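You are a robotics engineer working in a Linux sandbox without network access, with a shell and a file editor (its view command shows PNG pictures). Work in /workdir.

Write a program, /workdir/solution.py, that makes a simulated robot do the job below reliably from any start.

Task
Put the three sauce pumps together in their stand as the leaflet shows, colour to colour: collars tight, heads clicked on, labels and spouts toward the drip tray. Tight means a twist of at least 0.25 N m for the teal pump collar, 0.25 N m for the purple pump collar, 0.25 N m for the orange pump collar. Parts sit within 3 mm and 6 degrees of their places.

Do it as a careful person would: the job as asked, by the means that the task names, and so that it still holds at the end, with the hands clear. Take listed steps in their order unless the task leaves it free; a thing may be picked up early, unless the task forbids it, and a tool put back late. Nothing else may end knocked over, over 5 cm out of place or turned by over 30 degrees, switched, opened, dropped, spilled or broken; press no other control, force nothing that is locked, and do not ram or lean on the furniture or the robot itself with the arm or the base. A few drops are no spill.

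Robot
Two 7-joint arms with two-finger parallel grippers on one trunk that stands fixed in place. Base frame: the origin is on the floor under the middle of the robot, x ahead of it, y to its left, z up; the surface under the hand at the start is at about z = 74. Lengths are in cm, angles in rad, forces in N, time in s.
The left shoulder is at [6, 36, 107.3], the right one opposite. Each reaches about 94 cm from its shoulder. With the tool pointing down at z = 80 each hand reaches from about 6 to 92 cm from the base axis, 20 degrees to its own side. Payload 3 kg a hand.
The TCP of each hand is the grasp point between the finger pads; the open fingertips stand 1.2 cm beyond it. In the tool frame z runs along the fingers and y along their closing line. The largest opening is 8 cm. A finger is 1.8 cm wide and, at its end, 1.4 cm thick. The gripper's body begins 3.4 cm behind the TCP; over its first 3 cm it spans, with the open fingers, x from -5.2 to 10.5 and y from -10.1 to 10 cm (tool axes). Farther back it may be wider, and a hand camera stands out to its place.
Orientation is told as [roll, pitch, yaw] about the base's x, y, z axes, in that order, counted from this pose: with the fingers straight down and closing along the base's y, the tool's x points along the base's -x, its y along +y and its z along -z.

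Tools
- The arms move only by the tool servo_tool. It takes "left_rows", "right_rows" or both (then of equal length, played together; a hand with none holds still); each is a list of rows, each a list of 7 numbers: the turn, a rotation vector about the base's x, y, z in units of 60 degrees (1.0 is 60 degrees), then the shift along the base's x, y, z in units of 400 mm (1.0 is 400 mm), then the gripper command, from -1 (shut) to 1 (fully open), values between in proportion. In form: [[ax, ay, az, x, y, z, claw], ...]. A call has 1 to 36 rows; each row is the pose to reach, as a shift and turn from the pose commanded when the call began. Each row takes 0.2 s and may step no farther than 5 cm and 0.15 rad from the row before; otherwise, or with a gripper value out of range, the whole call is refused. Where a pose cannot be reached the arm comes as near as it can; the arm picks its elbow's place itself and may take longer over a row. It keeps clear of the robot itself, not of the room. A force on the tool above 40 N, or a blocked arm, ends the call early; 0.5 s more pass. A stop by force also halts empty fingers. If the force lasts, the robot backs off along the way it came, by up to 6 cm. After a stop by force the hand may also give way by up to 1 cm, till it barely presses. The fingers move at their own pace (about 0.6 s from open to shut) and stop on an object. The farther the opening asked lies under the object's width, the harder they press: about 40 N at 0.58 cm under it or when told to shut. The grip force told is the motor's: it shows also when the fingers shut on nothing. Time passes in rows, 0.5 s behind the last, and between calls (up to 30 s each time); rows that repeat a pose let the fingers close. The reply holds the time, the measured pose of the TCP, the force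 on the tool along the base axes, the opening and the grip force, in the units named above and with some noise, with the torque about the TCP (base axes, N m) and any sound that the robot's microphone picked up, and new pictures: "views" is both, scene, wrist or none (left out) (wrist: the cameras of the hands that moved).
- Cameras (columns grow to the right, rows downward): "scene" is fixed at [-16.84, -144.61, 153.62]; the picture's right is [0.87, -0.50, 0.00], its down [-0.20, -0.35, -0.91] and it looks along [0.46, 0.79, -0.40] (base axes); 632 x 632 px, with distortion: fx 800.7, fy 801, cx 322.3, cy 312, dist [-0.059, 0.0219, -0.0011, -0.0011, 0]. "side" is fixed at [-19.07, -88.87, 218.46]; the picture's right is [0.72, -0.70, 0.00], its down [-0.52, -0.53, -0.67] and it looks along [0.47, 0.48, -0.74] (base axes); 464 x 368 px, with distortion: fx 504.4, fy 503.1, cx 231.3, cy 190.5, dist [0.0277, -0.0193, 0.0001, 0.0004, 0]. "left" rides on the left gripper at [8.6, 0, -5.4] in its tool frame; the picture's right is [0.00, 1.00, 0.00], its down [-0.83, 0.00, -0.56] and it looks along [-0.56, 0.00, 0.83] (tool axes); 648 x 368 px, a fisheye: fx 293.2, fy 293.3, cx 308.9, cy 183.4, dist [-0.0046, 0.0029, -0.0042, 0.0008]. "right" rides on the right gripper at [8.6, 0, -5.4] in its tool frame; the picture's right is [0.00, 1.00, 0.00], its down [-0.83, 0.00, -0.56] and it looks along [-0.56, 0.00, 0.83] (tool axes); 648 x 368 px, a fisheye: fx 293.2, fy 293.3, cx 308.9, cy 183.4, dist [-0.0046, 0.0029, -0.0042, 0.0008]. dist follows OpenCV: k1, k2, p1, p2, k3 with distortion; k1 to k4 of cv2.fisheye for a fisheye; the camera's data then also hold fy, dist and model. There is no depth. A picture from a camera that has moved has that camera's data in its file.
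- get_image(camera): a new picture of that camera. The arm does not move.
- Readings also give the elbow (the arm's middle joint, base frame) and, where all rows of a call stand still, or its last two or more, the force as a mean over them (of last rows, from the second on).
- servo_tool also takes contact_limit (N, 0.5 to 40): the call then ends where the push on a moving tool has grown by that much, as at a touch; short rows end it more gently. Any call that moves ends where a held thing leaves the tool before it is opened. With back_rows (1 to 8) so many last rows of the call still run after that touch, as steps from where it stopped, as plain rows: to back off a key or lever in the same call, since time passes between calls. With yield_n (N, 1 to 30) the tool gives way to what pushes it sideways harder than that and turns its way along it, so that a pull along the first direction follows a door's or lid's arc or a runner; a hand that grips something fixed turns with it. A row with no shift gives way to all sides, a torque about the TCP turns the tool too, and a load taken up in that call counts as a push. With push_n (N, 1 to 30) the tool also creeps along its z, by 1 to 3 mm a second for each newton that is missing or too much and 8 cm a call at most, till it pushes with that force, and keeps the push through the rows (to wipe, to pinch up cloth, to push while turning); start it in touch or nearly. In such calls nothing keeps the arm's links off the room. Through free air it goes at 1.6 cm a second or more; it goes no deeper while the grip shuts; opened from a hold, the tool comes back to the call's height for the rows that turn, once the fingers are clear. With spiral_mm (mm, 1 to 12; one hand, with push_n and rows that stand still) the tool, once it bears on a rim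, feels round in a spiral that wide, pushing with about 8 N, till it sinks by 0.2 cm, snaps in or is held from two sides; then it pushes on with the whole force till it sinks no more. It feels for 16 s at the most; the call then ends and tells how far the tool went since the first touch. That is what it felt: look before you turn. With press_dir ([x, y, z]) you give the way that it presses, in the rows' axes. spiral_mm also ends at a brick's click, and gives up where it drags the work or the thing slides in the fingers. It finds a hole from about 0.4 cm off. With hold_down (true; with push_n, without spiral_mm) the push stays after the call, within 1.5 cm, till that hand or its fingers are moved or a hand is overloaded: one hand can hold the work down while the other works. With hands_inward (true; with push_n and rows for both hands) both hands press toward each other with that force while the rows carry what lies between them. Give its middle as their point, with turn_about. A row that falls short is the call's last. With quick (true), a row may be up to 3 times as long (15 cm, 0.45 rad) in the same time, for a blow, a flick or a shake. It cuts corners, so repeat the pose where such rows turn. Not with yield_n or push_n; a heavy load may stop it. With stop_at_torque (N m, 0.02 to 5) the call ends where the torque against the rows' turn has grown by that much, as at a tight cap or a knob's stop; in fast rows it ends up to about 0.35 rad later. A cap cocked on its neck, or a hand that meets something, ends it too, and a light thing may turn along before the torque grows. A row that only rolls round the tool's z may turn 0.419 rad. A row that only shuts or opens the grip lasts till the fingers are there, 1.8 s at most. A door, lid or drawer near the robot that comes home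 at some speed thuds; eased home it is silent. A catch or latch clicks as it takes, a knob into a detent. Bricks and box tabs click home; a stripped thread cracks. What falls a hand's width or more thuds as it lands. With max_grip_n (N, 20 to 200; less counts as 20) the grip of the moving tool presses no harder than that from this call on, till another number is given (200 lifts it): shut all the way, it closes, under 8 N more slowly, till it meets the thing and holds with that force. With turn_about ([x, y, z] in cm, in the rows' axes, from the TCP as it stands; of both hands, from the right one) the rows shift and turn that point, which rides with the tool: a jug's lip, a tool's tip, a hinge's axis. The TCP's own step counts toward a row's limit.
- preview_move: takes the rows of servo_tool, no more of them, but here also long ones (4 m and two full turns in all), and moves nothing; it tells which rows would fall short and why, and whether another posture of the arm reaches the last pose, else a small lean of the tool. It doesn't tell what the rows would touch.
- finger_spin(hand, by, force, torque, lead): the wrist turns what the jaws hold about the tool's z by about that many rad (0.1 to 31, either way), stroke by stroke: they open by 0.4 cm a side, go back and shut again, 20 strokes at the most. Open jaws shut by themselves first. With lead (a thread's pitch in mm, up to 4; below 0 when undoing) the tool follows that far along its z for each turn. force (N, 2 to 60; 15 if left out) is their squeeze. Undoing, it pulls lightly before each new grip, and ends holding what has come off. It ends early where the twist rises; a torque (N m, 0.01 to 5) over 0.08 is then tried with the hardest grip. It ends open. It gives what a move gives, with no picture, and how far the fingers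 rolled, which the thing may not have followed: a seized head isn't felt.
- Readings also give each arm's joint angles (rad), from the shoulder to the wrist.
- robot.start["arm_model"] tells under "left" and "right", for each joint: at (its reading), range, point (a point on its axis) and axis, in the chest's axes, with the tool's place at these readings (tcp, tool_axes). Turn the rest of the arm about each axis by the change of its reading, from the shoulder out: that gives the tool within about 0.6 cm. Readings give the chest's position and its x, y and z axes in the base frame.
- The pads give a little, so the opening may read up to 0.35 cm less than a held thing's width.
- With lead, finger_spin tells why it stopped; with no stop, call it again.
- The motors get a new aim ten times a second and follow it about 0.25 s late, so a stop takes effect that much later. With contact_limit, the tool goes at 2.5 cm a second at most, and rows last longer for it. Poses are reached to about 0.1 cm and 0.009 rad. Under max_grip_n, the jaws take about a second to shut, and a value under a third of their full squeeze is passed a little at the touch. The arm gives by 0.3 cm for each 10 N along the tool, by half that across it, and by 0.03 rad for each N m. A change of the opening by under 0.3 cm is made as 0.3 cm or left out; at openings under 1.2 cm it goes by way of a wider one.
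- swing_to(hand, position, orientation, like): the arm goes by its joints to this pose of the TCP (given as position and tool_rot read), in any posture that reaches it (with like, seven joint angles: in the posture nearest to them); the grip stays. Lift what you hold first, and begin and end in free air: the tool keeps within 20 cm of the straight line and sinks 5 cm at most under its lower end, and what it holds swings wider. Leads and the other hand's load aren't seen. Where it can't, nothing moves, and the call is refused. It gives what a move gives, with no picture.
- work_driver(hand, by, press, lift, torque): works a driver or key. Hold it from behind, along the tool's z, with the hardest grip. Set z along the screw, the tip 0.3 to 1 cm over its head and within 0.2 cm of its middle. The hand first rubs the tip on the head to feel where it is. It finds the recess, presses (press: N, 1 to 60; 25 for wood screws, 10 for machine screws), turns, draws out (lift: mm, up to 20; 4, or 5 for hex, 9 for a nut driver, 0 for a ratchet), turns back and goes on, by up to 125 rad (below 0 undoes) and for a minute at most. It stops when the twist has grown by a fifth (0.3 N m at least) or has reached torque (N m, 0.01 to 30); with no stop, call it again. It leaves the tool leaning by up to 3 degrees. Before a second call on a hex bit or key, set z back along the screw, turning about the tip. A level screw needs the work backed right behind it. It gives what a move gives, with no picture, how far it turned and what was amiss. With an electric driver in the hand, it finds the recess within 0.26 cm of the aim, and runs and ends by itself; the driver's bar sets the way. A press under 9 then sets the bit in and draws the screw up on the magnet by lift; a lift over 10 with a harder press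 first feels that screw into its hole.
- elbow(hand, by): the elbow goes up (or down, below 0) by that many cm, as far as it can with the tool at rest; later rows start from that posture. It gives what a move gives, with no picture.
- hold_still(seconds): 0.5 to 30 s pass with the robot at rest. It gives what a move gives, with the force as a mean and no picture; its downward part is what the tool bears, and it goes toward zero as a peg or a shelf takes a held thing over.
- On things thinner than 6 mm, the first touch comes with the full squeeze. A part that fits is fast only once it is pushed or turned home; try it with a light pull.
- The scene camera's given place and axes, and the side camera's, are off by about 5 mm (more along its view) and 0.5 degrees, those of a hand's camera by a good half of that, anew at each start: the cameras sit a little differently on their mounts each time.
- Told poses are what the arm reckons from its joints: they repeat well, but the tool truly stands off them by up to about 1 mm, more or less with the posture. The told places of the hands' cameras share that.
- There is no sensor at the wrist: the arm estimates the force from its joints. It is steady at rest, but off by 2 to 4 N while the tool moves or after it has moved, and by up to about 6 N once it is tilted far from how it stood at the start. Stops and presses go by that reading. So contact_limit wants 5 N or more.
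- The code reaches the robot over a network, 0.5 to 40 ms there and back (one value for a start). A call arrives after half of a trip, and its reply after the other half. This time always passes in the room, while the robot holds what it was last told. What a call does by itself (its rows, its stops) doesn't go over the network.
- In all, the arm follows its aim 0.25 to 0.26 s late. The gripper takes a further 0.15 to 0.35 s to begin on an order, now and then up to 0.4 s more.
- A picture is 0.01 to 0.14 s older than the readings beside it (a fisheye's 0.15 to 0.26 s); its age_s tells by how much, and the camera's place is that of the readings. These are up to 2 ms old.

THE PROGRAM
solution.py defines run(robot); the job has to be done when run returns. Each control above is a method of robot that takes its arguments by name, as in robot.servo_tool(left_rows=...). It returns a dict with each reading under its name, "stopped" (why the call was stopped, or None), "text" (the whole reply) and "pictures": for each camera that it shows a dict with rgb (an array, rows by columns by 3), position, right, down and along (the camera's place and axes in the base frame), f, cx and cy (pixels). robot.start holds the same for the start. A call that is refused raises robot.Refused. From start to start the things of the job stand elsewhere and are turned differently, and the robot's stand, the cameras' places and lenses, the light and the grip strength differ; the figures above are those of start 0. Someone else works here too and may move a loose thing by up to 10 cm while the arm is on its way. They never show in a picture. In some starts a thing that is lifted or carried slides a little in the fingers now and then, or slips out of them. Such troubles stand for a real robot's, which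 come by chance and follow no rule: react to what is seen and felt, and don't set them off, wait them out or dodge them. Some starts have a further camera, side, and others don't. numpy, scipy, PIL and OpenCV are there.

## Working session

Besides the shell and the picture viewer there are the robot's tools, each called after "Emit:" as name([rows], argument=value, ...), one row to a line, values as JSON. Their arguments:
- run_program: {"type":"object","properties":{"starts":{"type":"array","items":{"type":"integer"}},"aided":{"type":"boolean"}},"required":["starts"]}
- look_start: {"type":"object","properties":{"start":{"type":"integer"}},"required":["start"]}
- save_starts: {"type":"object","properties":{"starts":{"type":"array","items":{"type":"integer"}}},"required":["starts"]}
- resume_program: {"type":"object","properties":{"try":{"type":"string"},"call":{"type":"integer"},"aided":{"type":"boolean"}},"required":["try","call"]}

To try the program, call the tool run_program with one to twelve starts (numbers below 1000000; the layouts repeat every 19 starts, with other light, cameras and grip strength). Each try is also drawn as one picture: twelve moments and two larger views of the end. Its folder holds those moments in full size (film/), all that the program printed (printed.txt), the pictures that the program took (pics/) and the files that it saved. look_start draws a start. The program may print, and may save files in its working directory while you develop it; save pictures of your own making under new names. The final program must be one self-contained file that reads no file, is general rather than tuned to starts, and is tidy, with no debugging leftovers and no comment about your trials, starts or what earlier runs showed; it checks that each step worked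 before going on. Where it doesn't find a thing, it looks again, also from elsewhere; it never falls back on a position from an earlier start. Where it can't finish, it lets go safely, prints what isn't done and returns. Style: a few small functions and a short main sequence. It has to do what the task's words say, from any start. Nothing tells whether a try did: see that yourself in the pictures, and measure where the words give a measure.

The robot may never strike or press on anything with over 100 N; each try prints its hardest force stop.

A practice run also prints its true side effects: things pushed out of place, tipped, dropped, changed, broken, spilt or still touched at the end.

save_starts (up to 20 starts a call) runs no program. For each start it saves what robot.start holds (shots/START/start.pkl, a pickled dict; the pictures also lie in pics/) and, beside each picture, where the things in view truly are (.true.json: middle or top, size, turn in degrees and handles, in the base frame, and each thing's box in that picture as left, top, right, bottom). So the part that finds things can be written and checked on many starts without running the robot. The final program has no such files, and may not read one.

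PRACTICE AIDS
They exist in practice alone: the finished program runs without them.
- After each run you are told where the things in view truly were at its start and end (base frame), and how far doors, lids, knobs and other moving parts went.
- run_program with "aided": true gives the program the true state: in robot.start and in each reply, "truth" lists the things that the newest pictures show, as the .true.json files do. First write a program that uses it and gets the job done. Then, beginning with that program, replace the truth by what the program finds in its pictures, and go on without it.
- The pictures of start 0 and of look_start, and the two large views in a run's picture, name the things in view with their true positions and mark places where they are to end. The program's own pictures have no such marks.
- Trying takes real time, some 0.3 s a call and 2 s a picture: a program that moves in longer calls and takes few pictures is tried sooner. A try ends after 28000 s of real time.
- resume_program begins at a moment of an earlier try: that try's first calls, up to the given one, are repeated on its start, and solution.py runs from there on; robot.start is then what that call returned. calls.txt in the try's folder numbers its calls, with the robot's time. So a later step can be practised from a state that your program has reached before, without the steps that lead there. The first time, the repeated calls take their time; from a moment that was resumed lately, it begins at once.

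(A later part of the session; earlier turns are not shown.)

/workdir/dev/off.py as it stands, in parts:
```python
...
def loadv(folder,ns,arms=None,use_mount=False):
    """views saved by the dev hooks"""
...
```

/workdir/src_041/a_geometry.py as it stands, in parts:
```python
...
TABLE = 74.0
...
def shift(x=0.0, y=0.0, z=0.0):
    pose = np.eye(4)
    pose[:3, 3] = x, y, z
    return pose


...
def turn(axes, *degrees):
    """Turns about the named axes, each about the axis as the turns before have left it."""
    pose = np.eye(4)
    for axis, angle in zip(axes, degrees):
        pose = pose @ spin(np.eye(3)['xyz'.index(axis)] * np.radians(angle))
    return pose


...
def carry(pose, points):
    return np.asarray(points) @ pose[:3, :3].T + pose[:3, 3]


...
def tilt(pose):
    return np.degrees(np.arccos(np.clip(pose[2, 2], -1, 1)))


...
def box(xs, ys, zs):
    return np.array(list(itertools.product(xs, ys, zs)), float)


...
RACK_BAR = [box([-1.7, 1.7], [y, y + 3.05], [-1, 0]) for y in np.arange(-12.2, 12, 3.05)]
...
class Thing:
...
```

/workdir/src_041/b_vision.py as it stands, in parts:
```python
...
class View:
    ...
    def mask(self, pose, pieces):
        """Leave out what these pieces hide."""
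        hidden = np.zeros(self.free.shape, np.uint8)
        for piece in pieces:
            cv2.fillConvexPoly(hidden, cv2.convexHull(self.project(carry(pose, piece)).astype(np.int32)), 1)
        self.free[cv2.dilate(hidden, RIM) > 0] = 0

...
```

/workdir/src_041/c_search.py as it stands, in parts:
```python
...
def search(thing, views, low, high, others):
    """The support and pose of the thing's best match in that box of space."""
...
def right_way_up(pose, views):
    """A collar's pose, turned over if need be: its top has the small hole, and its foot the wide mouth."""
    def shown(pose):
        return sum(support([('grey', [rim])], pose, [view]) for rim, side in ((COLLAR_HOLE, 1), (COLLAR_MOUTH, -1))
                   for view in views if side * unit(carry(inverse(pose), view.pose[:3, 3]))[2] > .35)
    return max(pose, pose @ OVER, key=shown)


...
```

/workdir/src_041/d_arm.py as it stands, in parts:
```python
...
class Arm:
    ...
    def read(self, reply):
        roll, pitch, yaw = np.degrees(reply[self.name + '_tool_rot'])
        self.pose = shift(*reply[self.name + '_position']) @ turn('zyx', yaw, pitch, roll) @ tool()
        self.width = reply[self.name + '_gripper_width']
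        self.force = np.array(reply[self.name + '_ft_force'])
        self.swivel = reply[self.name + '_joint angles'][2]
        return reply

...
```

Emit:
run_program(starts=[183,184,185,186,187,188,189,196,199], aided=true)

```text
start 183: the program ran to its end; ended at 985 s after 416 calls; force stops 0; side effects: none; picture: runs/041_start183/film.png
truly, at the start (base frame, cm): teal tasting bottle middle [74.5, 41.7, 80.6], turned 78.0 degrees; teal pump tube middle [77.8, -36.8, 82.8], turned 90.0 degrees; purple tasting bottle middle [76.8, 30.3, 80.6], turned -52.0 degrees; purple pump tube middle [77.8, -21.2, 82.8], turned 90.0 degrees; orange tasting bottle middle [64.3, 41.4, 80.6], turned -170.0 degrees; orange pump tube middle [77.8, -29.0, 82.8], turned 90.0 degrees; steel drip tray middle [53.6, 30.3, 76.0], turned -6.0 degrees; teal pump collar middle [72.7, -27.8, 76.2], turned -177.0 degrees; teal pump head middle [58.9, -21.2, 76.5], turned -90.0 degrees; purple pump collar middle [68.3, -41.7, 75.9], turned 159.0 degrees; purple pump head middle [59.1, -29.3, 76.5], turned 167.0 degrees; orange pump collar middle [63.1, -15.9, 75.8], turned -99.0 degrees; orange pump head middle [58.9, -36.8, 76.5], turned -90.0 degrees; grey parts board middle [67.3, -29.0, 79.6], turned -90.0 degrees; grey bottle board middle [68.0, 31.2, 74.6], turned -91.0 degrees; pump stand middle [67.0, 1.0, 75.5], turned -90.0 degrees
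truly, at the end (base frame, cm): teal tasting bottle middle [70.2, 9.5, 80.4], turned -91.0 degrees; teal pump tube middle [70.2, 9.6, 83.4], turned 120.0 degrees; purple tasting bottle middle [70.1, 1.1, 80.4], turned -90.0 degrees; purple pump tube middle [70.1, 1.1, 83.4], turned 110.0 degrees; orange tasting bottle middle [70.1, -7.5, 80.4], turned -90.0 degrees; orange pump tube middle [70.0, -7.5, 83.4], turned 126.0 degrees; steel drip tray middle [63.3, 0.9, 75.8], turned -90.0 degrees; teal pump collar middle [70.2, 9.5, 85.4], turned 44.0 degrees; teal pump head middle [67.9, 9.6, 89.9], turned -90.0 degrees; purple pump collar middle [70.1, 1.1, 85.4], turned -83.0 degrees; purple pump head middle [67.7, 1.1, 89.8], turned -90.0 degrees; orange pump collar middle [70.1, -7.5, 85.4], turned 41.0 degrees; orange pump head middle [67.7, -7.5, 89.9], turned -91.0 degrees; grey bottle board middle [68.0, 31.2, 74.6], turned -91.0 degrees; grey parts board middle [67.3, -29.0, 79.6], turned -90.0 degrees
All three pumps stand assembled.

start 184: the program ran to its end; ended at 1020 s after 443 calls; force stops 0; side effects: none; picture: runs/041_start184/film.png
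truly, at the start (base frame, cm): teal tasting bottle middle [79.4, 33.4, 80.6], turned 58.0 degrees; teal pump tube middle [77.8, -36.8, 82.8], turned 90.0 degrees; purple tasting bottle middle [67.9, 18.3, 80.6], turned -87.0 degrees; purple pump tube middle [77.8, -21.2, 82.8], turned 90.0 degrees; orange tasting bottle middle [70.8, 35.7, 80.6], turned 58.0 degrees; orange pump tube middle [77.8, -29.0, 82.8], turned 90.0 degrees; steel drip tray middle [52.8, 33.2, 76.0], turned 63.0 degrees; teal pump collar middle [71.6, -29.9, 76.2], turned 23.0 degrees; teal pump head middle [58.9, -21.2, 76.5], turned -90.0 degrees; purple pump collar middle [72.2, -37.3, 76.2], turned 135.0 degrees; purple pump head middle [58.9, -29.0, 76.5], turned -90.0 degrees; orange pump collar middle [67.5, -16.0, 75.8], turned -169.0 degrees; orange pump head middle [61.2, -36.9, 76.5], turned -62.0 degrees; grey bottle board middle [67.2, 30.0, 74.6], turned -88.0 degrees; pump stand middle [67.0, 1.0, 75.5], turned -90.0 degrees; grey parts board middle [67.3, -29.0, 79.6], turned -90.0 degrees
truly, at the end (base frame, cm): teal tasting bottle middle [70.1, 9.5, 80.4], turned -91.0 degrees; teal pump tube middle [70.1, 9.6, 83.4], turned 112.0 degrees; purple tasting bottle middle [70.1, 1.1, 80.4], turned -90.0 degrees; purple pump tube middle [70.1, 1.1, 83.4], turned 106.0 degrees; orange tasting bottle middle [70.1, -7.4, 80.4], turned -90.0 degrees; orange pump tube middle [70.1, -7.4, 83.4], turned 102.0 degrees; steel drip tray middle [63.4, 1.1, 75.8], turned -90.0 degrees; teal pump collar middle [70.1, 9.5, 85.4], turned -144.0 degrees; teal pump head middle [67.8, 9.6, 89.9], turned -89.0 degrees; purple pump collar middle [70.1, 1.1, 85.4], turned -41.0 degrees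; purple pump head middle [67.8, 1.0, 89.9], turned -89.0 degrees; orange pump collar middle [70.1, -7.4, 85.4], turned -51.0 degrees; orange pump head middle [67.7, -7.5, 89.9], turned -89.0 degrees; grey bottle board middle [67.2, 30.0, 74.6], turned -88.0 degrees; grey parts board middle [67.3, -29.0, 79.6], turned -90.0 degrees
the tray slipped out of the fingers
the tray is not where it was
All three pumps stand assembled.

start 185: the program ran to its end; ended at 975 s after 463 calls; force stops 0; side effects: none; picture: runs/041_start185/film.png
truly, at the start (base frame, cm): teal tasting bottle middle [69.2, 28.6, 80.6], turned -105.0 degrees; teal pump tube middle [77.8, -46.8, 82.8], turned 90.0 degrees; purple tasting bottle middle [79.1, 12.0, 80.6], turned -122.0 degrees; purple pump tube middle [77.8, -31.2, 82.8], turned 90.0 degrees; orange tasting bottle middle [80.9, 29.7, 80.6], turned -96.0 degrees; orange pump tube middle [77.8, -39.0, 82.8], turned 90.0 degrees; steel drip tray middle [53.8, 18.9, 76.0], turned -146.0 degrees; teal pump collar middle [71.9, -39.7, 76.2], turned -80.0 degrees; teal pump head middle [58.9, -31.2, 76.5], turned -90.0 degrees; purple pump collar middle [66.8, -50.1, 76.2], turned -161.0 degrees; purple pump head middle [59.5, -39.9, 76.5], turned -134.0 degrees; orange pump collar middle [67.2, -28.6, 76.2], turned -34.0 degrees; orange pump head middle [59.0, -46.8, 76.5], turned -90.0 degrees; grey parts board middle [67.3, -39.0, 79.6], turned -90.0 degrees; pump stand middle [67.0, -9.0, 75.5], turned -90.0 degrees
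truly, at the end (base frame, cm): teal tasting bottle middle [70.1, -0.4, 80.4], turned -90.0 degrees; teal pump tube middle [70.1, -0.4, 83.4], turned 106.0 degrees; purple tasting bottle middle [70.1, -9.0, 80.4], turned -91.0 degrees; purple pump tube middle [70.0, -8.9, 83.4], turned 109.0 degrees; orange tasting bottle middle [70.1, -17.4, 80.4], turned -90.0 degrees; orange pump tube middle [70.1, -17.5, 83.4], turned 100.0 degrees; steel drip tray middle [63.2, -8.9, 75.8], turned -90.0 degrees; teal pump collar middle [70.1, -0.4, 85.4], turned 122.0 degrees; teal pump head middle [67.8, -0.4, 90.0], turned -90.0 degrees; purple pump collar middle [70.1, -9.0, 85.4], turned 33.0 degrees; purple pump head middle [67.7, -8.9, 89.9], turned -90.0 degrees; orange pump collar middle [70.1, -17.4, 85.4], turned 131.0 degrees; orange pump head middle [67.8, -17.5, 89.9], turned -89.0 degrees; grey parts board middle [67.3, -39.0, 79.6], turned -90.0 degrees
All three pumps stand assembled.

start 186: the program ran to its end; ended at 1110 s after 460 calls; force stops 0; side effects: none; picture: runs/041_start186/film.png
truly, at the start (base frame, cm): teal tasting bottle middle [68.8, 37.4, 80.6], turned 120.0 degrees; teal pump tube middle [77.8, -31.8, 82.8], turned 90.0 degrees; purple tasting bottle middle [76.5, 27.5, 80.6], turned -162.0 degrees; purple pump tube middle [77.8, -16.2, 82.8], turned 90.0 degrees; orange tasting bottle middle [71.1, 46.9, 80.6], turned -135.0 degrees; orange pump tube middle [77.8, -24.0, 82.8], turned 90.0 degrees; steel drip tray middle [54.8, 37.5, 76.0], turned 103.0 degrees; teal pump collar middle [65.7, -22.2, 76.2], turned -65.0 degrees; teal pump head middle [60.7, -13.2, 76.5], turned -84.0 degrees; purple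 pump collar middle [69.8, -31.8, 76.2], turned 90.0 degrees; purple pump head middle [59.6, -20.3, 76.5], turned -176.0 degrees; orange pump collar middle [69.2, -13.0, 76.2], turned -99.0 degrees; orange pump head middle [61.6, -37.3, 76.5], turned -33.0 degrees; grey parts board middle [67.3, -24.0, 79.6], turned -90.0 degrees; grey bottle board middle [67.3, 36.0, 74.6], turned -90.0 degrees; pump stand middle [67.0, 6.0, 75.5], turned -90.0 degrees
truly, at the end (base frame, cm): teal tasting bottle middle [70.1, 14.5, 80.4], turned -90.0 degrees; teal pump tube middle [70.1, 14.5, 83.4], turned 112.0 degrees; purple tasting bottle middle [70.1, 6.1, 80.4], turned -90.0 degrees; purple pump tube middle [70.1, 6.0, 83.4], turned 98.0 degrees; orange tasting bottle middle [70.1, -2.4, 80.4], turned -90.0 degrees; orange pump tube middle [70.1, -2.5, 83.4], turned 108.0 degrees; steel drip tray middle [63.4, 6.0, 75.8], turned 90.0 degrees; teal pump collar middle [70.1, 14.5, 85.4], turned 111.0 degrees; teal pump head middle [67.7, 14.5, 89.9], turned -89.0 degrees; purple pump collar middle [70.1, 6.1, 85.4], turned -137.0 degrees; purple pump head middle [67.8, 6.0, 89.9], turned -91.0 degrees; orange pump collar middle [70.1, -2.4, 85.4], turned 155.0 degrees; orange pump head middle [67.8, -2.5, 89.9], turned -89.0 degrees; grey bottle board middle [67.3, 36.0, 74.6], turned -90.0 degrees; grey parts board middle [67.3, -24.0, 79.6], turned -90.0 degrees
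the purple collar is not where it was
All three pumps stand assembled.

start 187: the program ran to its end; ended at 990 s after 471 calls; force stops 0; side effects: none; picture: runs/041_start187/film.png
truly, at the start (base frame, cm): teal tasting bottle middle [80.5, 37.5, 80.6], turned 160.0 degrees; teal pump tube middle [77.4, -29.2, 82.8], turned 88.0 degrees; purple tasting bottle middle [70.7, 37.2, 80.6], turned 91.0 degrees; purple pump tube middle [78.0, -13.6, 82.8], turned 88.0 degrees; orange tasting bottle middle [73.1, 47.2, 80.6], turned 12.0 degrees; orange pump tube middle [77.7, -21.4, 82.8], turned 88.0 degrees; steel drip tray middle [53.8, 32.3, 76.0], turned -107.0 degrees; teal pump collar middle [66.6, -22.2, 76.2], turned -97.0 degrees; teal pump head middle [62.3, -11.5, 76.5], turned -91.0 degrees; purple pump collar middle [69.8, -34.3, 75.8], turned 104.0 degrees; purple pump head middle [58.8, -20.7, 76.5], turned -92.0 degrees; orange pump collar middle [70.4, -11.4, 76.2], turned -44.0 degrees; orange pump head middle [62.5, -31.3, 76.5], turned -40.0 degrees; grey parts board middle [67.2, -21.0, 79.6], turned -92.0 degrees; pump stand middle [67.0, 6.0, 75.5], turned -90.0 degrees; grey bottle board middle [67.9, 36.1, 74.6], turned -87.0 degrees
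truly, at the end (base frame, cm): teal tasting bottle middle [70.2, 14.5, 80.4], turned -90.0 degrees; teal pump tube middle [70.2, 14.5, 83.4], turned 116.0 degrees; purple tasting bottle middle [70.1, 6.1, 80.4], turned -90.0 degrees; purple pump tube middle [70.0, 6.2, 83.4], turned 99.0 degrees; orange tasting bottle middle [70.2, -2.4, 80.4], turned -90.0 degrees; orange pump tube middle [70.1, -2.5, 83.4], turned 96.0 degrees; steel drip tray middle [63.4, 6.1, 75.8], turned -90.0 degrees; teal pump collar middle [70.2, 14.5, 85.4], turned 98.0 degrees; teal pump head middle [67.8, 14.5, 89.9], turned -90.0 degrees; purple pump collar middle [70.1, 6.1, 85.4], turned -122.0 degrees; purple pump head middle [67.7, 6.2, 89.9], turned -90.0 degrees; orange pump collar middle [70.2, -2.4, 85.4], turned 74.0 degrees; orange pump head middle [67.8, -2.5, 89.9], turned -90.0 degrees; grey bottle board middle [67.9, 36.1, 74.6], turned -87.0 degrees
the orange collar is not where it was
All three pumps stand assembled.

start 188: the program ran to its end; ended at 1678 s after 771 calls; force stops 0; side effects: none; picture: runs/041_start188/film.png
truly, at the start (base frame, cm): teal tasting bottle middle [79.6, 42.0, 80.6], turned -123.0 degrees; teal pump tube middle [77.8, -31.8, 82.8], turned 90.0 degrees; purple tasting bottle middle [69.0, 31.5, 80.6], turned -142.0 degrees; purple pump tube middle [77.8, -16.2, 82.8], turned 90.0 degrees; orange tasting bottle middle [81.2, 32.8, 80.6], turned -114.0 degrees; orange pump tube middle [77.8, -24.0, 82.8], turned 90.0 degrees; steel drip tray middle [61.1, 39.1, 76.0], turned 82.0 degrees; teal pump collar middle [69.1, -22.6, 76.2], turned 44.0 degrees; teal pump head middle [58.9, -16.2, 76.5], turned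 -90.0 degrees; purple pump collar middle [67.8, -31.7, 76.2], turned 8.0 degrees; purple pump head middle [58.9, -24.0, 76.5], turned -90.0 degrees; orange pump collar middle [71.3, -13.5, 76.2], turned 87.0 degrees; orange pump head middle [58.9, -31.8, 76.5], turned -90.0 degrees; grey parts board middle [67.3, -24.0, 79.6], turned -90.0 degrees; pump stand middle [67.0, 6.0, 75.5], turned -90.0 degrees; grey bottle board middle [67.0, 36.4, 74.6], turned -93.0 degrees
truly, at the end (base frame, cm): teal tasting bottle middle [70.1, 14.5, 80.4], turned -90.0 degrees; teal pump tube middle [70.1, 14.6, 83.4], turned 123.0 degrees; purple tasting bottle middle [70.1, 6.0, 80.4], turned -90.0 degrees; purple pump tube middle [70.0, 6.0, 83.4], turned 113.0 degrees; orange tasting bottle middle [70.1, -2.4, 80.4], turned -90.0 degrees; orange pump tube middle [70.0, -2.5, 83.4], turned 110.0 degrees; steel drip tray middle [63.4, 6.0, 75.8], turned 89.0 degrees; teal pump collar middle [70.1, 14.5, 85.4], turned -95.0 degrees; teal pump head middle [67.8, 14.6, 89.9], turned -90.0 degrees; purple pump collar middle [77.5, -32.5, 76.2], turned 18.0 degrees; purple pump head middle [58.9, -24.0, 76.5], turned -90.0 degrees; orange pump collar middle [70.1, -2.4, 85.4], turned 22.0 degrees; orange pump head middle [67.7, -2.5, 89.9], turned -90.0 degrees; grey bottle board middle [67.0, 36.4, 74.6], turned -93.0 degrees; grey parts board middle [67.3, -24.0, 79.6], turned -90.0 degrees
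the orange collar slipped out of the fingers
the purple collar is not where it was
the purple collar is not to be seen
the purple collar is not to be seen
the purple collar is not to be seen
the purple collar is not to be seen
the purple collar is not to be seen
Not done: purple collar, purple head

start 189: the program ran to its end; ended at 807 s after 324 calls; force stops 0; side effects: none; picture: runs/041_start189/film.png
truly, at the start (base frame, cm): teal tasting bottle middle [79.4, 33.3, 80.6], turned 146.0 degrees; teal pump tube middle [77.8, -31.8, 82.8], turned 90.0 degrees; purple tasting bottle middle [65.1, 26.2, 80.6], turned -117.0 degrees; purple pump tube middle [77.8, -16.2, 82.8], turned 90.0 degrees; orange tasting bottle middle [79.3, 42.6, 80.6], turned 177.0 degrees; orange pump tube middle [77.8, -24.0, 82.8], turned 90.0 degrees; steel drip tray middle [57.4, 38.6, 76.0], turned 86.0 degrees; teal pump collar middle [69.8, -24.0, 76.2], turned 90.0 degrees; teal pump head middle [58.9, -16.2, 76.5], turned -90.0 degrees; purple pump collar middle [69.8, -31.8, 76.2], turned 90.0 degrees; purple pump head middle [58.9, -24.0, 76.5], turned -90.0 degrees; orange pump collar middle [68.5, -14.6, 76.2], turned 162.0 degrees; orange pump head middle [58.9, -31.8, 76.5], turned -90.0 degrees; grey bottle board middle [68.0, 34.8, 74.6], turned -91.0 degrees; grey parts board middle [67.3, -24.0, 79.6], turned -90.0 degrees; pump stand middle [67.0, 6.0, 75.5], turned -90.0 degrees
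truly, at the end (base frame, cm): teal tasting bottle middle [70.1, 14.5, 80.4], turned -90.0 degrees; teal pump tube middle [70.1, 14.5, 83.4], turned 113.0 degrees; purple tasting bottle middle [70.2, 6.0, 80.4], turned -90.0 degrees; purple pump tube middle [70.2, 6.0, 83.4], turned 103.0 degrees; orange tasting bottle middle [70.1, -2.5, 80.4], turned -90.0 degrees; orange pump tube middle [70.1, -2.5, 83.4], turned 109.0 degrees; steel drip tray middle [63.4, 6.0, 75.8], turned 90.0 degrees; teal pump collar middle [70.1, 14.5, 85.4], turned -83.0 degrees; teal pump head middle [67.7, 14.6, 89.9], turned -91.0 degrees; purple pump collar middle [70.2, 6.0, 85.4], turned -50.0 degrees; purple pump head middle [67.9, 6.0, 89.9], turned -90.0 degrees; orange pump collar middle [70.1, -2.5, 85.4], turned -23.0 degrees; orange pump head middle [67.7, -2.5, 89.9], turned -90.0 degrees; grey bottle board middle [68.0, 34.8, 74.6], turned -91.0 degrees; grey parts board middle [67.3, -24.0, 79.6], turned -90.0 degrees
All three pumps stand assembled.

start 196: the program ran to its end; ended at 1098 s after 475 calls; force stops 0; side effects: none; picture: runs/041_start196/film.png
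truly, at the start (base frame, cm): teal tasting bottle middle [77.0, 17.2, 80.6], turned 137.0 degrees; teal pump tube middle [77.8, -41.8, 82.8], turned 90.0 degrees; purple tasting bottle middle [66.3, 24.7, 80.6], turned 59.0 degrees; purple pump tube middle [77.8, -26.2, 82.8], turned 90.0 degrees; orange tasting bottle middle [79.2, 45.5, 76.6], turned 8.0 degrees; orange pump tube middle [77.8, -34.0, 82.8], turned 90.0 degrees; steel drip tray middle [55.2, 32.5, 76.0], turned -97.0 degrees; teal pump collar middle [66.6, -33.5, 76.2], turned -31.0 degrees; teal pump head middle [62.7, -18.8, 74.9], turned -167.0 degrees; purple pump collar middle [69.8, -41.8, 76.2], turned 90.0 degrees; purple pump head middle [58.9, -34.0, 76.5], turned -90.0 degrees; orange pump collar middle [72.4, -21.4, 76.0], turned -46.0 degrees; orange pump head middle [61.4, -42.1, 76.5], turned -90.0 degrees; grey bottle board middle [67.2, 27.2, 74.6], turned -97.0 degrees; pump stand middle [67.0, -4.0, 75.5], turned -90.0 degrees; grey parts board middle [67.3, -34.0, 79.6], turned -90.0 degrees
truly, at the end (base frame, cm): teal tasting bottle middle [70.1, 4.5, 80.4], turned -90.0 degrees; teal pump tube middle [70.1, 4.5, 83.4], turned 116.0 degrees; purple tasting bottle middle [70.1, -3.9, 80.4], turned -90.0 degrees; purple pump tube middle [70.1, -3.9, 83.4], turned 91.0 degrees; orange tasting bottle middle [70.2, -12.4, 80.4], turned -90.0 degrees; orange pump tube middle [70.2, -12.4, 83.4], turned 119.0 degrees; steel drip tray middle [63.4, -3.9, 75.8], turned -90.0 degrees; teal pump collar middle [70.1, 4.5, 85.4], turned 168.0 degrees; teal pump head middle [67.8, 4.5, 89.8], turned -91.0 degrees; purple pump collar middle [70.1, -3.9, 85.4], turned -68.0 degrees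; purple pump head middle [67.8, -3.9, 89.9], turned -90.0 degrees; orange pump collar middle [70.2, -12.4, 85.4], turned 29.0 degrees; orange pump head middle [67.8, -12.4, 89.9], turned -90.0 degrees; grey parts board middle [67.3, -34.0, 79.6], turned -90.0 degrees; grey bottle board middle [67.2, 27.2, 74.6], turned -97.0 degrees
the orange head is not where it was
All three pumps stand assembled.

start 199: the program ran to its end; ended at 920 s after 392 calls; force stops 0; side effects: none; picture: runs/041_start199/film.png
truly, at the start (base frame, cm): teal tasting bottle middle [72.3, 32.4, 80.6], turned -116.0 degrees; teal pump tube middle [77.9, -32.4, 82.8], turned 90.0 degrees; purple tasting bottle middle [67.2, 46.3, 80.6], turned 81.0 degrees; purple pump tube middle [77.8, -16.8, 82.8], turned 90.0 degrees; orange tasting bottle middle [76.9, 44.6, 80.6], turned -179.0 degrees; orange pump tube middle [77.9, -24.6, 82.8], turned 90.0 degrees; steel drip tray middle [55.5, 34.9, 76.0], turned -117.0 degrees; teal pump collar middle [67.5, -28.7, 76.2], turned -122.0 degrees; teal pump head middle [63.6, -11.8, 75.3], turned 87.0 degrees; purple pump collar middle [71.2, -35.0, 76.2], turned -102.0 degrees; purple pump head middle [59.0, -24.7, 76.5], turned -90.0 degrees; orange pump collar middle [69.8, -16.9, 76.2], turned 90.0 degrees; orange pump head middle [59.0, -32.5, 76.5], turned -90.0 degrees; grey bottle board middle [67.3, 36.0, 74.6], turned -90.0 degrees; grey parts board middle [67.4, -24.7, 79.6], turned -90.0 degrees; pump stand middle [67.0, 6.0, 75.5], turned -90.0 degrees
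truly, at the end (base frame, cm): teal tasting bottle middle [70.1, 14.5, 80.4], turned -90.0 degrees; teal pump tube middle [70.2, 14.6, 83.4], turned 126.0 degrees; purple tasting bottle middle [70.1, 6.1, 80.4], turned -90.0 degrees; purple pump tube middle [70.2, 6.0, 83.4], turned 101.0 degrees; orange tasting bottle middle [70.1, -2.4, 80.4], turned -90.0 degrees; orange pump tube middle [70.2, -2.5, 83.4], turned 120.0 degrees; steel drip tray middle [63.4, 6.0, 75.8], turned -90.0 degrees; teal pump collar middle [70.1, 14.5, 85.4], turned 5.0 degrees; teal pump head middle [67.8, 14.5, 89.9], turned -89.0 degrees; purple pump collar middle [70.1, 6.1, 85.4], turned 80.0 degrees; purple pump head middle [67.8, 6.0, 89.8], turned -90.0 degrees; orange pump collar middle [70.1, -2.4, 85.4], turned -71.0 degrees; orange pump head middle [67.8, -2.5, 89.9], turned -90.0 degrees; grey bottle board middle [67.3, 36.0, 74.6], turned -90.0 degrees; grey parts board middle [67.4, -24.7, 79.6], turned -90.0 degrees
the teal collar slipped out of the fingers
All three pumps stand assembled.
```

```bash
cd /workdir; for d in runs/041_*; do echo $d; grep -h "  twist\|TROUBLE\|leant\|GIVEN\|drift\|crack" $d/log.txt | cut -c1-230 | sed 's/^ *[0-9.]* c[0-9]* v[0-9]* *//; s/0\././g; s/  */ /g'; done
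```

```text
runs/041_start183
twist [. .19 .76 .6 .58 .53 .37 .46 .5 .55 .3 .14 .31 .45 .55 .71 .7 .71 .64 .62] 42.0
twist [ . -.08 .28 .33 .46 .51 .47 .41 .42 .32 .23 .19 .07 .24 .4 .54 .62 .51 .54 .45 .39 .37 .23 .32 .23 .21 .13 .11 .38 .54 .66 .7 .62 .47 
twist [. .22 .74 .73 .72 .55 .78 .81 .8 .74 .71] 41.6
runs/041_start184
TROUBLE the tray slipped out of the fingers
TROUBLE the tray is not where it was
twist [. .06 .53 .66 .69 .68 .71 .66 .61 .55 .56 .45 .43 .33 .32 .51 .68] 34.1
twist [ . -.01 .26 .53 .73 .78 .75 .68 .62 .59 .51 .43 .53 .41 .4 .38 .31 .34 .49 .57 .68] 34.4
twist [. .12 .46 .54 .59 .44 .44 .42 .45 .35 .33 .58 .64 .74 .77 .7 .74 .75] 33.8
runs/041_start185
twist [ . -.14 .21 .15 .07 .18 .01 .11 .37 .4 .43 .51 .35 .43 .32 .25 .41 .27 .08 .2 .01 .07 .29 .5 .45 .44 .47 .3 .27 .3 .37 .19 .22 .19 
twist [ . -.13 -.01 .27 .38 .43 .44 .45 .3 .16 .19 .08 .01 .09 .18 .29 .33 .51 .38 .43 .3 .37 .33 .3 .24 .16 .1 .17 .22 .28 .45 .49 .46 .44 
twist [ . .06 .4 .5 .36 .31 .28 .46 .32 .23 .14 .19 . .03 .33 .5 .62 .57 .3 .31 .44 .34 .3 .39 .21 .09 .18 .12 .54 .42 .58 .58 .58 .6 
twist [. .12 .26 .63 .62 .45 .53 .51 .43 .33 .4 .48 .66 .75 .7 .64 .58 .57] 32.3
runs/041_start186
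twist [. .09 .56 .48 .53 .44 .4 .49 .43 .2 .31 .35 .23 .16 .32 .45 .56 .6 .59 .5 .47 .3 .26 .41 .29 .29 .17 .2 .41 .53 .56 .61 .53 .41 .41 .48 .39 .24 .23 .18 .15
TROUBLE the purple collar is not where it was
twist [ . -.05 .19 .39 .43 .34 .39 .32 .23 .21 .29 .16 .22 .38 .46 .53 .53 .38 .44 .4 .38 .36 .13 .19 .1 .07 .29 .43 .45 .46 .55 .47 .35 .17 
twist [ . -.02 .18 .14 .15 -.04 .32 .33 .48 .64 .51 .45 .41 .38 .48 .3 .19 .23 .24 .11 .01 .21 .36 .45 .57 .51 .45 .29 .3 .31 .28 .28 .27 .19 
runs/041_start187
TROUBLE the orange collar is not where it was
twist [. .18 .26 .54 .37 .36 .27 .24 .19 .24 .16 .16 .37 .55 .51 .52 .45 .4 .29 .25 .2 .13 .16 .09 .07 .21 .43 .55 .39 .42 .47 .5 .41 .35 .3 .32 .28 .18 .21 .41 .49
twist [. .09 .32 .48 .49 .49 .42 .34 .34 .32 .3 .23 .25 .23 .19 .31 .34 .39 .46 .51 .47 .38 .3 .27 .25 .25 .19 .08 .06 .2 .36 .47 .55 .48 .44 .47 .46 .49 .38 .4 .26
twist [ . -.03 .49 .55 .53 .35 .31 .31 .14 .27 .31 .11 .13 .11 .34 .55 .48 .49 .25 .39 .47 .27 .24 .11 .3 .15 .16 .21 .32 .55 .48 .34 .28 .42 
runs/041_start188
TROUBLE the orange collar slipped out of the fingers
twist [ . -.25 .11 .28 .48 .58 .53 .68 .57 .44 .47 .4 .38 .35 .32 .2 .09 .03 .24 .4 .63 .76 .73 .75 .65] 45.0
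TROUBLE the purple collar is not where it was
TROUBLE the purple collar is not to be seen
TROUBLE the purple collar is not to be seen
TROUBLE the purple collar is not to be seen
TROUBLE the purple collar is not to be seen
TROUBLE the purple collar is not to be seen
GIVEN UP purple collar False
twist [. .09 .23 .66 .72 .83 .8 .77 .9 .73 .78] 45.1
runs/041_start189
twist [. .12 .62 .68 .8 .76 .88 .92 .88 .88] 41.6
twist [. .05 .46 .66 .72 .76 .81 .83 .84 .88 .81] 41.2
twist [. .13 .31 .49 .65 .51 .81 .72 .7 .66 .59 .37 .6 .43 .43 .32 .18 .13 .19 .32 .47 .68] 4.6
runs/041_start196
twist [. .06 .13 .34 .5 .59 .61 .48 .52 .45 .46 .34 .3 .39 .06 .26 .32 .41 .7 .67 .44 .54 .42 .37 .46 .35 .36 .15 .15 .32 .4 .56 .56 .67 .71] 36.5
twist [ . -.1 .27 .67 .76 .81 .63 .53 .52 .53 .52 .45 .18 .27 .25 .18 .32 .5 .58 .82 .77 .79] 36.9
twist [ . -.1 .53 .59 .72 .64 .7 .61 .49 .49 .54 .29 .33 .43 .3 .14 .37 .62 .79 .74] 36.7
TROUBLE the orange head is not where it was
runs/041_start199
twist [. .02 .29 .57 .75 .73 .74 .71 .71 .8 .6 ] 37.7
twist [ . -.08 .29 .49 .61 .6 .62 .52 .5 .32 .33 .31 .26 .12 .19 .39 .52 .66 .68 .53 .49 .43 .38 .3 .26 .28 .18 .12 .23 .35 .53 .65 .59 .6 ]
TROUBLE the teal collar slipped out of the fingers
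twist [. .34 .44 .49 .68 .76 .73 .7 .63 .51 .54 .55 .52 .38 .43 .3 .21 .27 .45 .64 .73 .76] 38.4
```

```bash
cd /workdir; export OMP_NUM_THREADS=1 OPENBLAS_NUM_THREADS=1; grep -n "purple collar" runs/041_start188/log.txt | cut -c1-170 | head -24; for d in runs/041_* runs/029_*; do awk '/seat tray/{s=""} /DONE tray/{print FILENAME; print s; exit} /in hand|  stand|let go|feel/{s=s "\n" $0}' $d/log.txt | grep "runs\|in hand\|let go\|  stand" | sed 's/^ *[0-9.]* c[0-9]* v[0-9]* *//; s/tilt [0-9.]*//g; s/true//g; s/  */ /g' | awk '/runs/{printf "\n%s ", substr($0,6,12)} /in hand/{n=split($0,a,"now"); printf "| hand %s ", a[2]} /stand/{n=split($0,a,"ERR"); printf "| st %s",a[2]} /let go/{n=split($0,a,"]"); printf "| go %s] %s]", a[2], a[3]}' | sed 's/yaw -*[0-9.]*//g; s/  */ /g'; done
```

```text
6:  37.4 c22 v11 scan purple collar 0.95 [ 67.74 -31.64  76.2 ] yaw -2.4 tilt 0.0 ERR [-0.06  0.06  0.  ] yaw 0.0 truetilt 0
169: 590.7 c255 v73 seat purple collar right 3.2 (array([ 0., -0.,  0.]), np.float64(27.552181453741156)) (array([ 0., -0.,  0.]), np.float64(45.034664714822455))
173: 599.2 c259 v75 TROUBLE the purple collar is not where it was
174: 621.5 c271 v80 scan purple collar 0.57 [ 77.4  -32.49  76.2 ] yaw 166.6 tilt 0.0 ERR [-0.1   0.01  0.  ] yaw 0.0 truetilt 0
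175: 636.8 c279 v84   near purple collar 0.48 [ 77.39 -32.44  76.2 ] yaw 31.6 tilt 0.0 ERR [-0.11  0.06  0.  ] yaw 0.0 truetilt 0
176: 654.5 c289 v89 scan purple collar 0.6 [ 77.41 -32.44  76.2 ] yaw 5.0 tilt 0.0 ERR [-0.09  0.06  0.  ] yaw 0.0 truetilt 0
179: 672.1 c298 v93   near purple collar 0.47 [ 77.41 -32.42  76.2 ] yaw 1.5 tilt 0.0 ERR [-0.09  0.08  0.  ] yaw 0.0 truetilt 0
182: 693.5 c309 v98 scan purple collar 0.45 [66.98  5.88 80.94] yaw 177.0 tilt 115.0 ERR [-10.52  38.38   4.74] yaw 0.0 truetilt 0
183: 719.4 c319 v102   near purple collar 0.29 [66.36  5.97 80.96] yaw -5.2 tilt 90.1 ERR [-11.14  38.47   4.76] yaw 0.0 truetilt 0
186: 738.2 c330 v107 scan purple collar 0.27 [67.01  6.   81.11] yaw -178.6 tilt 116.3 ERR [-10.49  38.5    4.91] yaw 0.0 truetilt 0
189: 757.4 c341 v112 scan purple collar 0.4 [65.82  6.34 81.57] yaw 57.9 tilt 98.4 ERR [-11.68  38.84   5.37] yaw 0.0 truetilt 0
192: 774.5 c350 v116   near purple collar 0.3 [65.03  6.01 77.2 ] yaw 1.9 tilt 26.1 ERR [-12.47  38.51   1.  ] yaw 0.0 truetilt 0
197: 794.4 c362 v121 scan purple collar 0.1 [64.26 13.17 85.99] yaw -0.3 tilt 1.1 ERR [-13.24  45.67   9.79] yaw 0.0 truetilt 0
198: 794.4 c362 v121 TROUBLE the purple collar is not to be seen
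199: 813.3 c372 v126 scan purple collar 0.27 [66.91  6.05 81.23] yaw -2.8 tilt 64.6 ERR [-10.59  38.55   5.03] yaw 0.0 truetilt 0
206: 835.1 c385 v131 scan purple collar 0.12 [64.56 12.69 85.69] yaw -1.9 tilt 2.3 ERR [-12.94  45.19   9.49] yaw 0.0 truetilt 0
207: 861.5 c397 v136 scan purple collar 0.6 [ 77.41 -32.46  76.2 ] yaw 38.8 tilt 0.0 ERR [-0.09  0.04  0.  ] yaw 0.0 truetilt 0
208: 877.5 c405 v140   near purple collar 0.47 [ 77.41 -32.42  76.2 ] yaw 0.5 tilt 0.0 ERR [-0.09  0.08  0.  ] yaw 0.0 truetilt 0
211: 900.3 c417 v145 scan purple collar 0.38 [65.75  6.6  81.78] yaw 0.8 tilt 4.2 ERR [-11.75  39.1    5.58] yaw 0.0 truetilt 0
214: 917.6 c426 v149   near purple collar 0.27 [65.05  5.84 77.01] yaw 167.3 tilt 30.9 ERR [-12.45  38.34   0.81] yaw 0.0 truetilt 0
219: 942.9 c439 v154 scan purple collar 0.39 [66.79  5.85 81.11] yaw 129.4 tilt 78.8 ERR [-10.71  38.35   4.91] yaw 0.0 truetilt 0
224: 974.1 c452 v158   near purple collar 0.27 [64.92  6.32 78.15] yaw 4.6 tilt 30.7 ERR [-12.58  38.82   1.95] yaw 0.0 truetilt 0
225: 974.1 c452 v158 TROUBLE the purple collar is not to be seen
228: 992.4 c463 v163 scan purple collar 0.27 [66.97  6.1  81.15] yaw -8.7 tilt 63.6 ERR [-10.53  38.6    4.95] yaw 0.0 truetilt 0

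041_start183 | hand [63.31 0.99 79.06] ERR [ 0.11 0.09 -0.04] | st [-0.08 0.04 0. ] | go [63.25 0.94 75.8 ] ERR [-0.05 0.04 -0. ]
041_start184 | hand [63.47 1.14 79.18] ERR [0.07 0.04 0.08] | st [0.05 0.1 0. ] | go [63.53 1.13 75.83] ERR [0.13 0.03 0.03]
041_start185 | hand [63.32 -8.99 78.87] ERR [ 0.02 -0.09 -0.13] | st [-0.17 0.08 0. ] | go [63.23 -8.97 75.7 ] ERR [-0.07 -0.07 -0.1 ]
041_start186 | hand [63.35 6.1 79.01] ERR [ 0.05 0.1 -0.09] | st [-0.03 0.12 0. ] | go [63.36 6.06 75.8 ] ERR [-0.04 0.06 0. ]
041_start187 | hand [63.39 5.96 79.08] ERR [-0.01 -0.14 -0.02] | st [-0.01 -0.02 0. ] | go [63.37 6.02 75.81] ERR [-0.03 -0.08 0.01]
041_start188 | hand [63.3 6.14 78.93] ERR [ 0. 0.14 -0.17] | st [-0.12 0.03 0. ] | go [63.3 5.95 75.68] ERR [-0.1 0.05 -0.12]
041_start189 | hand [63.3 5.99 79.02] ERR [ 0.1 -0.01 0.02] | st [-0.03 -0.01 0. ] | go [63.34 5.96 75.83] ERR [-0.06 -0.04 0.03]
041_start196 | hand [63.27 -3.95 78.55] ERR [-0.03 -0.05 0.05] | st [-0.02 0.07 0. ] | go [63.39 -3.91 75.84] ERR [-0.01 -0.01 0.04]
041_start199 | hand [63.32 6.09 79.14] ERR [0.02 0.09 0.04] | st [-0.06 0.01 0. ] | go [63.4 6.03 75.82] ERR [0. 0.03 0.02]
029_start152 | hand [63.25 -9.04 79.09] ERR [-0.05 -0.04 0.09] | st [-0.04 0.01 0. ] | go [63.32 -9.14 75.87] ERR [-0.08 -0.04 0.07]
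029_start154 | hand [63.16 6.05 78.77] ERR [-0.04 0.05 -0.03] | st [-0.17 -0. 0. ] | go [63.14 6.01 75.89] ERR [-0.26 0.11 0.09]
029_start156 | hand [63.28 1.12 78.84] ERR [ 0.08 0.12 -0.06] | st [0.06 0.05 0. ] | go [63.33 0.99 75.79] ERR [-0.07 0.09 -0.01]
029_start157 | hand [63.4 -4.06 79.02] ERR [-0. 0.04 -0.08] | st [-0.04 -0.04 0. ] | go [63.42 -4.07 75.79] ERR [ 0.02 0.03 -0.01]
029_start158 | hand [63.33 -3.83 79.04] ERR [ 0.03 0.17 -0.06] | st [-0.05 0.07 0. ] | go [63.38 -3.9 75.8 ] ERR [-0.02 0.1 0. ]
029_start160 | hand [63.33 6.14 78.93] ERR [ 0.03 0.04 -0.17] | st [-0.09 0.06 0. ] | go [63.33 6.03 75.76] ERR [ 0.03 0.03 -0.04]
029_start162 | hand [68.4 1.04 78.92] ERR [ 0.1 -0.06 -0.18] | st [-0.05 -0.08 0. ] | go [68.41 0.83 75.73] ERR [ 0.11 -0.07 -0.07]
029_start164 | hand [63.39 1.09 78.48] ERR [-0.01 0.09 0.08] | st [0.04 0.02 0. ] | go [63.43 0.95 75.82] ERR [-0.07 0.05 0.02]
029_start165 | hand [63.36 1.02 79.09] ERR [ 0.06 -0.08 -0.01] | st [-0.1 -0.07 0. ] | go [63.25 1.01 75.8 ] ERR [-0.05 -0.09 0. ]
029_start166 | hand [63.31 -9.07 78.64] ERR [ 0.01 -0.17 -0.06] | st [-0.07 -0.02 0. ] | go [63.33 -8.98 75.77] ERR [-0.07 -0.18 -0.03]
029_start168 | hand [63.43 6.05 79.02] ERR [0.03 0.05 0.02] | st [0.02 0. 0. ] | go [63.43 6.02 75.85] ERR [-0.07 0.02 0.05]
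029_start170 | hand [63.29 6.1 79.05] ERR [ 0.09 0.1 -0.05] | st [-0.04 0.07 0. ] | go [63.37 6.06 75.84] ERR [-0.03 0.06 0.04]
```

```bash
cd /workdir; export OMP_NUM_THREADS=1 OPENBLAS_NUM_THREADS=1; cat tmp/under.py; cat > tmp/mask.py <<'E'
exec(open('dev/off.py').read())
POSTS=[box([-1.7,1.7],[s*11,s*12.2],[z,z+3]) for s in (1,-1) for z in (-10,-7,-4)]
for run,rack,c,col,sets in (('041_start188',shift(77.8,-24,85.2),(77.5,-32.5),'purple',(range(76,81),range(81,85),range(85,90))),('032_start162',shift(82.77,-29.1,85.2)@turn('z',2),(83.5,-35.3),'teal',(range(9,14),range(14,18)))):
    for ns in sets:
        out=[]
        for pieces in ([],RACK_BAR,RACK_BAR+POSTS):
            V,arms=loadv('runs/'+run,ns,use_mount=True)
            for v in V: v.mask(rack,pieces)
            t=Thing('collar',col); s,p=search(t,V,[c[0]-20,c[1]-12,TABLE],[c[0]+6,c[1]+14,TABLE+6],[Thing('rack',pose=rack)])
            out.append(f"{s:.2f} {carry(p,[0,0,1])} t{tilt(p):.0f} up{tilt(right_way_up(p,V)):.0f}")
        print(run,ns,' | '.join(out))
E
python tmp/mask.py
```

```text
import sys; A=sys.argv[1:]; sys.argv=[sys.argv[0],'[]']
exec(open('/workdir/dev/plantest.py').read())
kind=A[0]
for s in eval(A[1]):
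    T=pickle.load(open(f'/workdir/data/truth{s}.pkl','rb')); r=R(); r.start=pickle.load(open(f'/workdir/shots/{s}/start.pkl','rb'))
    sc=Scene(r)
    for b,c in zip(sc.every('bottle'),COLOURS): b.colour=c
    for th in [sc.stand]+sc.parts: th.pose=tp(T,th); th.views=[FV]
    sc.leaflet.pose=sc.stand.pose; sc.place_rack(); part=sc.part(kind,'teal')
    for p in sc.parts:
        if p is not part and not (kind=='collar' and p.kind=='head' and p.colour=='teal'): p.pose=sc.seat(p); p.seated=True
    if kind=='collar':
        for p in sc.every('head'): p.pose=tp(T,p); p.seated=False
    sc.arms=[sc.right]
    print('layout',s,'rack',sc.rack.pose[:3,3])
    for y in (9,6,3,0,-3,-6,-9):
        row=[]
        for x in (-5,-4,-3,-2,-1,0,1,2,3,4):
            part.pose=sc.rack.pose@shift(x,y,BOARD-RACK_TOP)@turn('z',float(A[2]) if len(A)>2 else 0)
            w=easiest_grasp(sc,part,sc.known(part))
            row.append(f"{w.cost:4.1f}/{tilt(w.grasp.pose@tool()):2.0f}" if w.cost<99 else '   -   ')
        print(f'{y:3d}',*row,flush=True)
041_start188 range(76, 81) 0.36 [ 60.62 -23.58  76.59] t100 up80 | 0.80 [ 77.42 -32.48  76.2 ] t0 up0 | 0.92 [ 77.42 -32.46  76.2 ] t0 up0
041_start188 range(81, 85) 0.41 [ 60.2  -23.7   76.22] t76 up104 | 0.41 [ 60.19 -23.7   76.23] t76 up104 | 0.40 [ 60.18 -23.7   76.23] t76 up76
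041_start188 range(85, 90) 0.60 [ 77.41 -32.44  76.2 ] t0 up0 | 0.85 [ 77.41 -32.47  76.2 ] t0 up0 | 0.89 [ 77.42 -32.46  76.2 ] t0 up0
032_start162 range(9, 14) 0.58 [ 83.49 -35.29  76.2 ] t0 up0 | 0.92 [ 83.5  -35.29  76.2 ] t0 up0 | 0.91 [ 83.5  -35.29  76.2 ] t0 up0
032_start162 range(14, 18) 0.54 [ 68.09 -23.09  76.71] t105 up105 | 0.90 [ 83.5 -35.3  76.2] t0 up0 | 0.90 [ 83.5 -35.3  76.2] t0 up0
```

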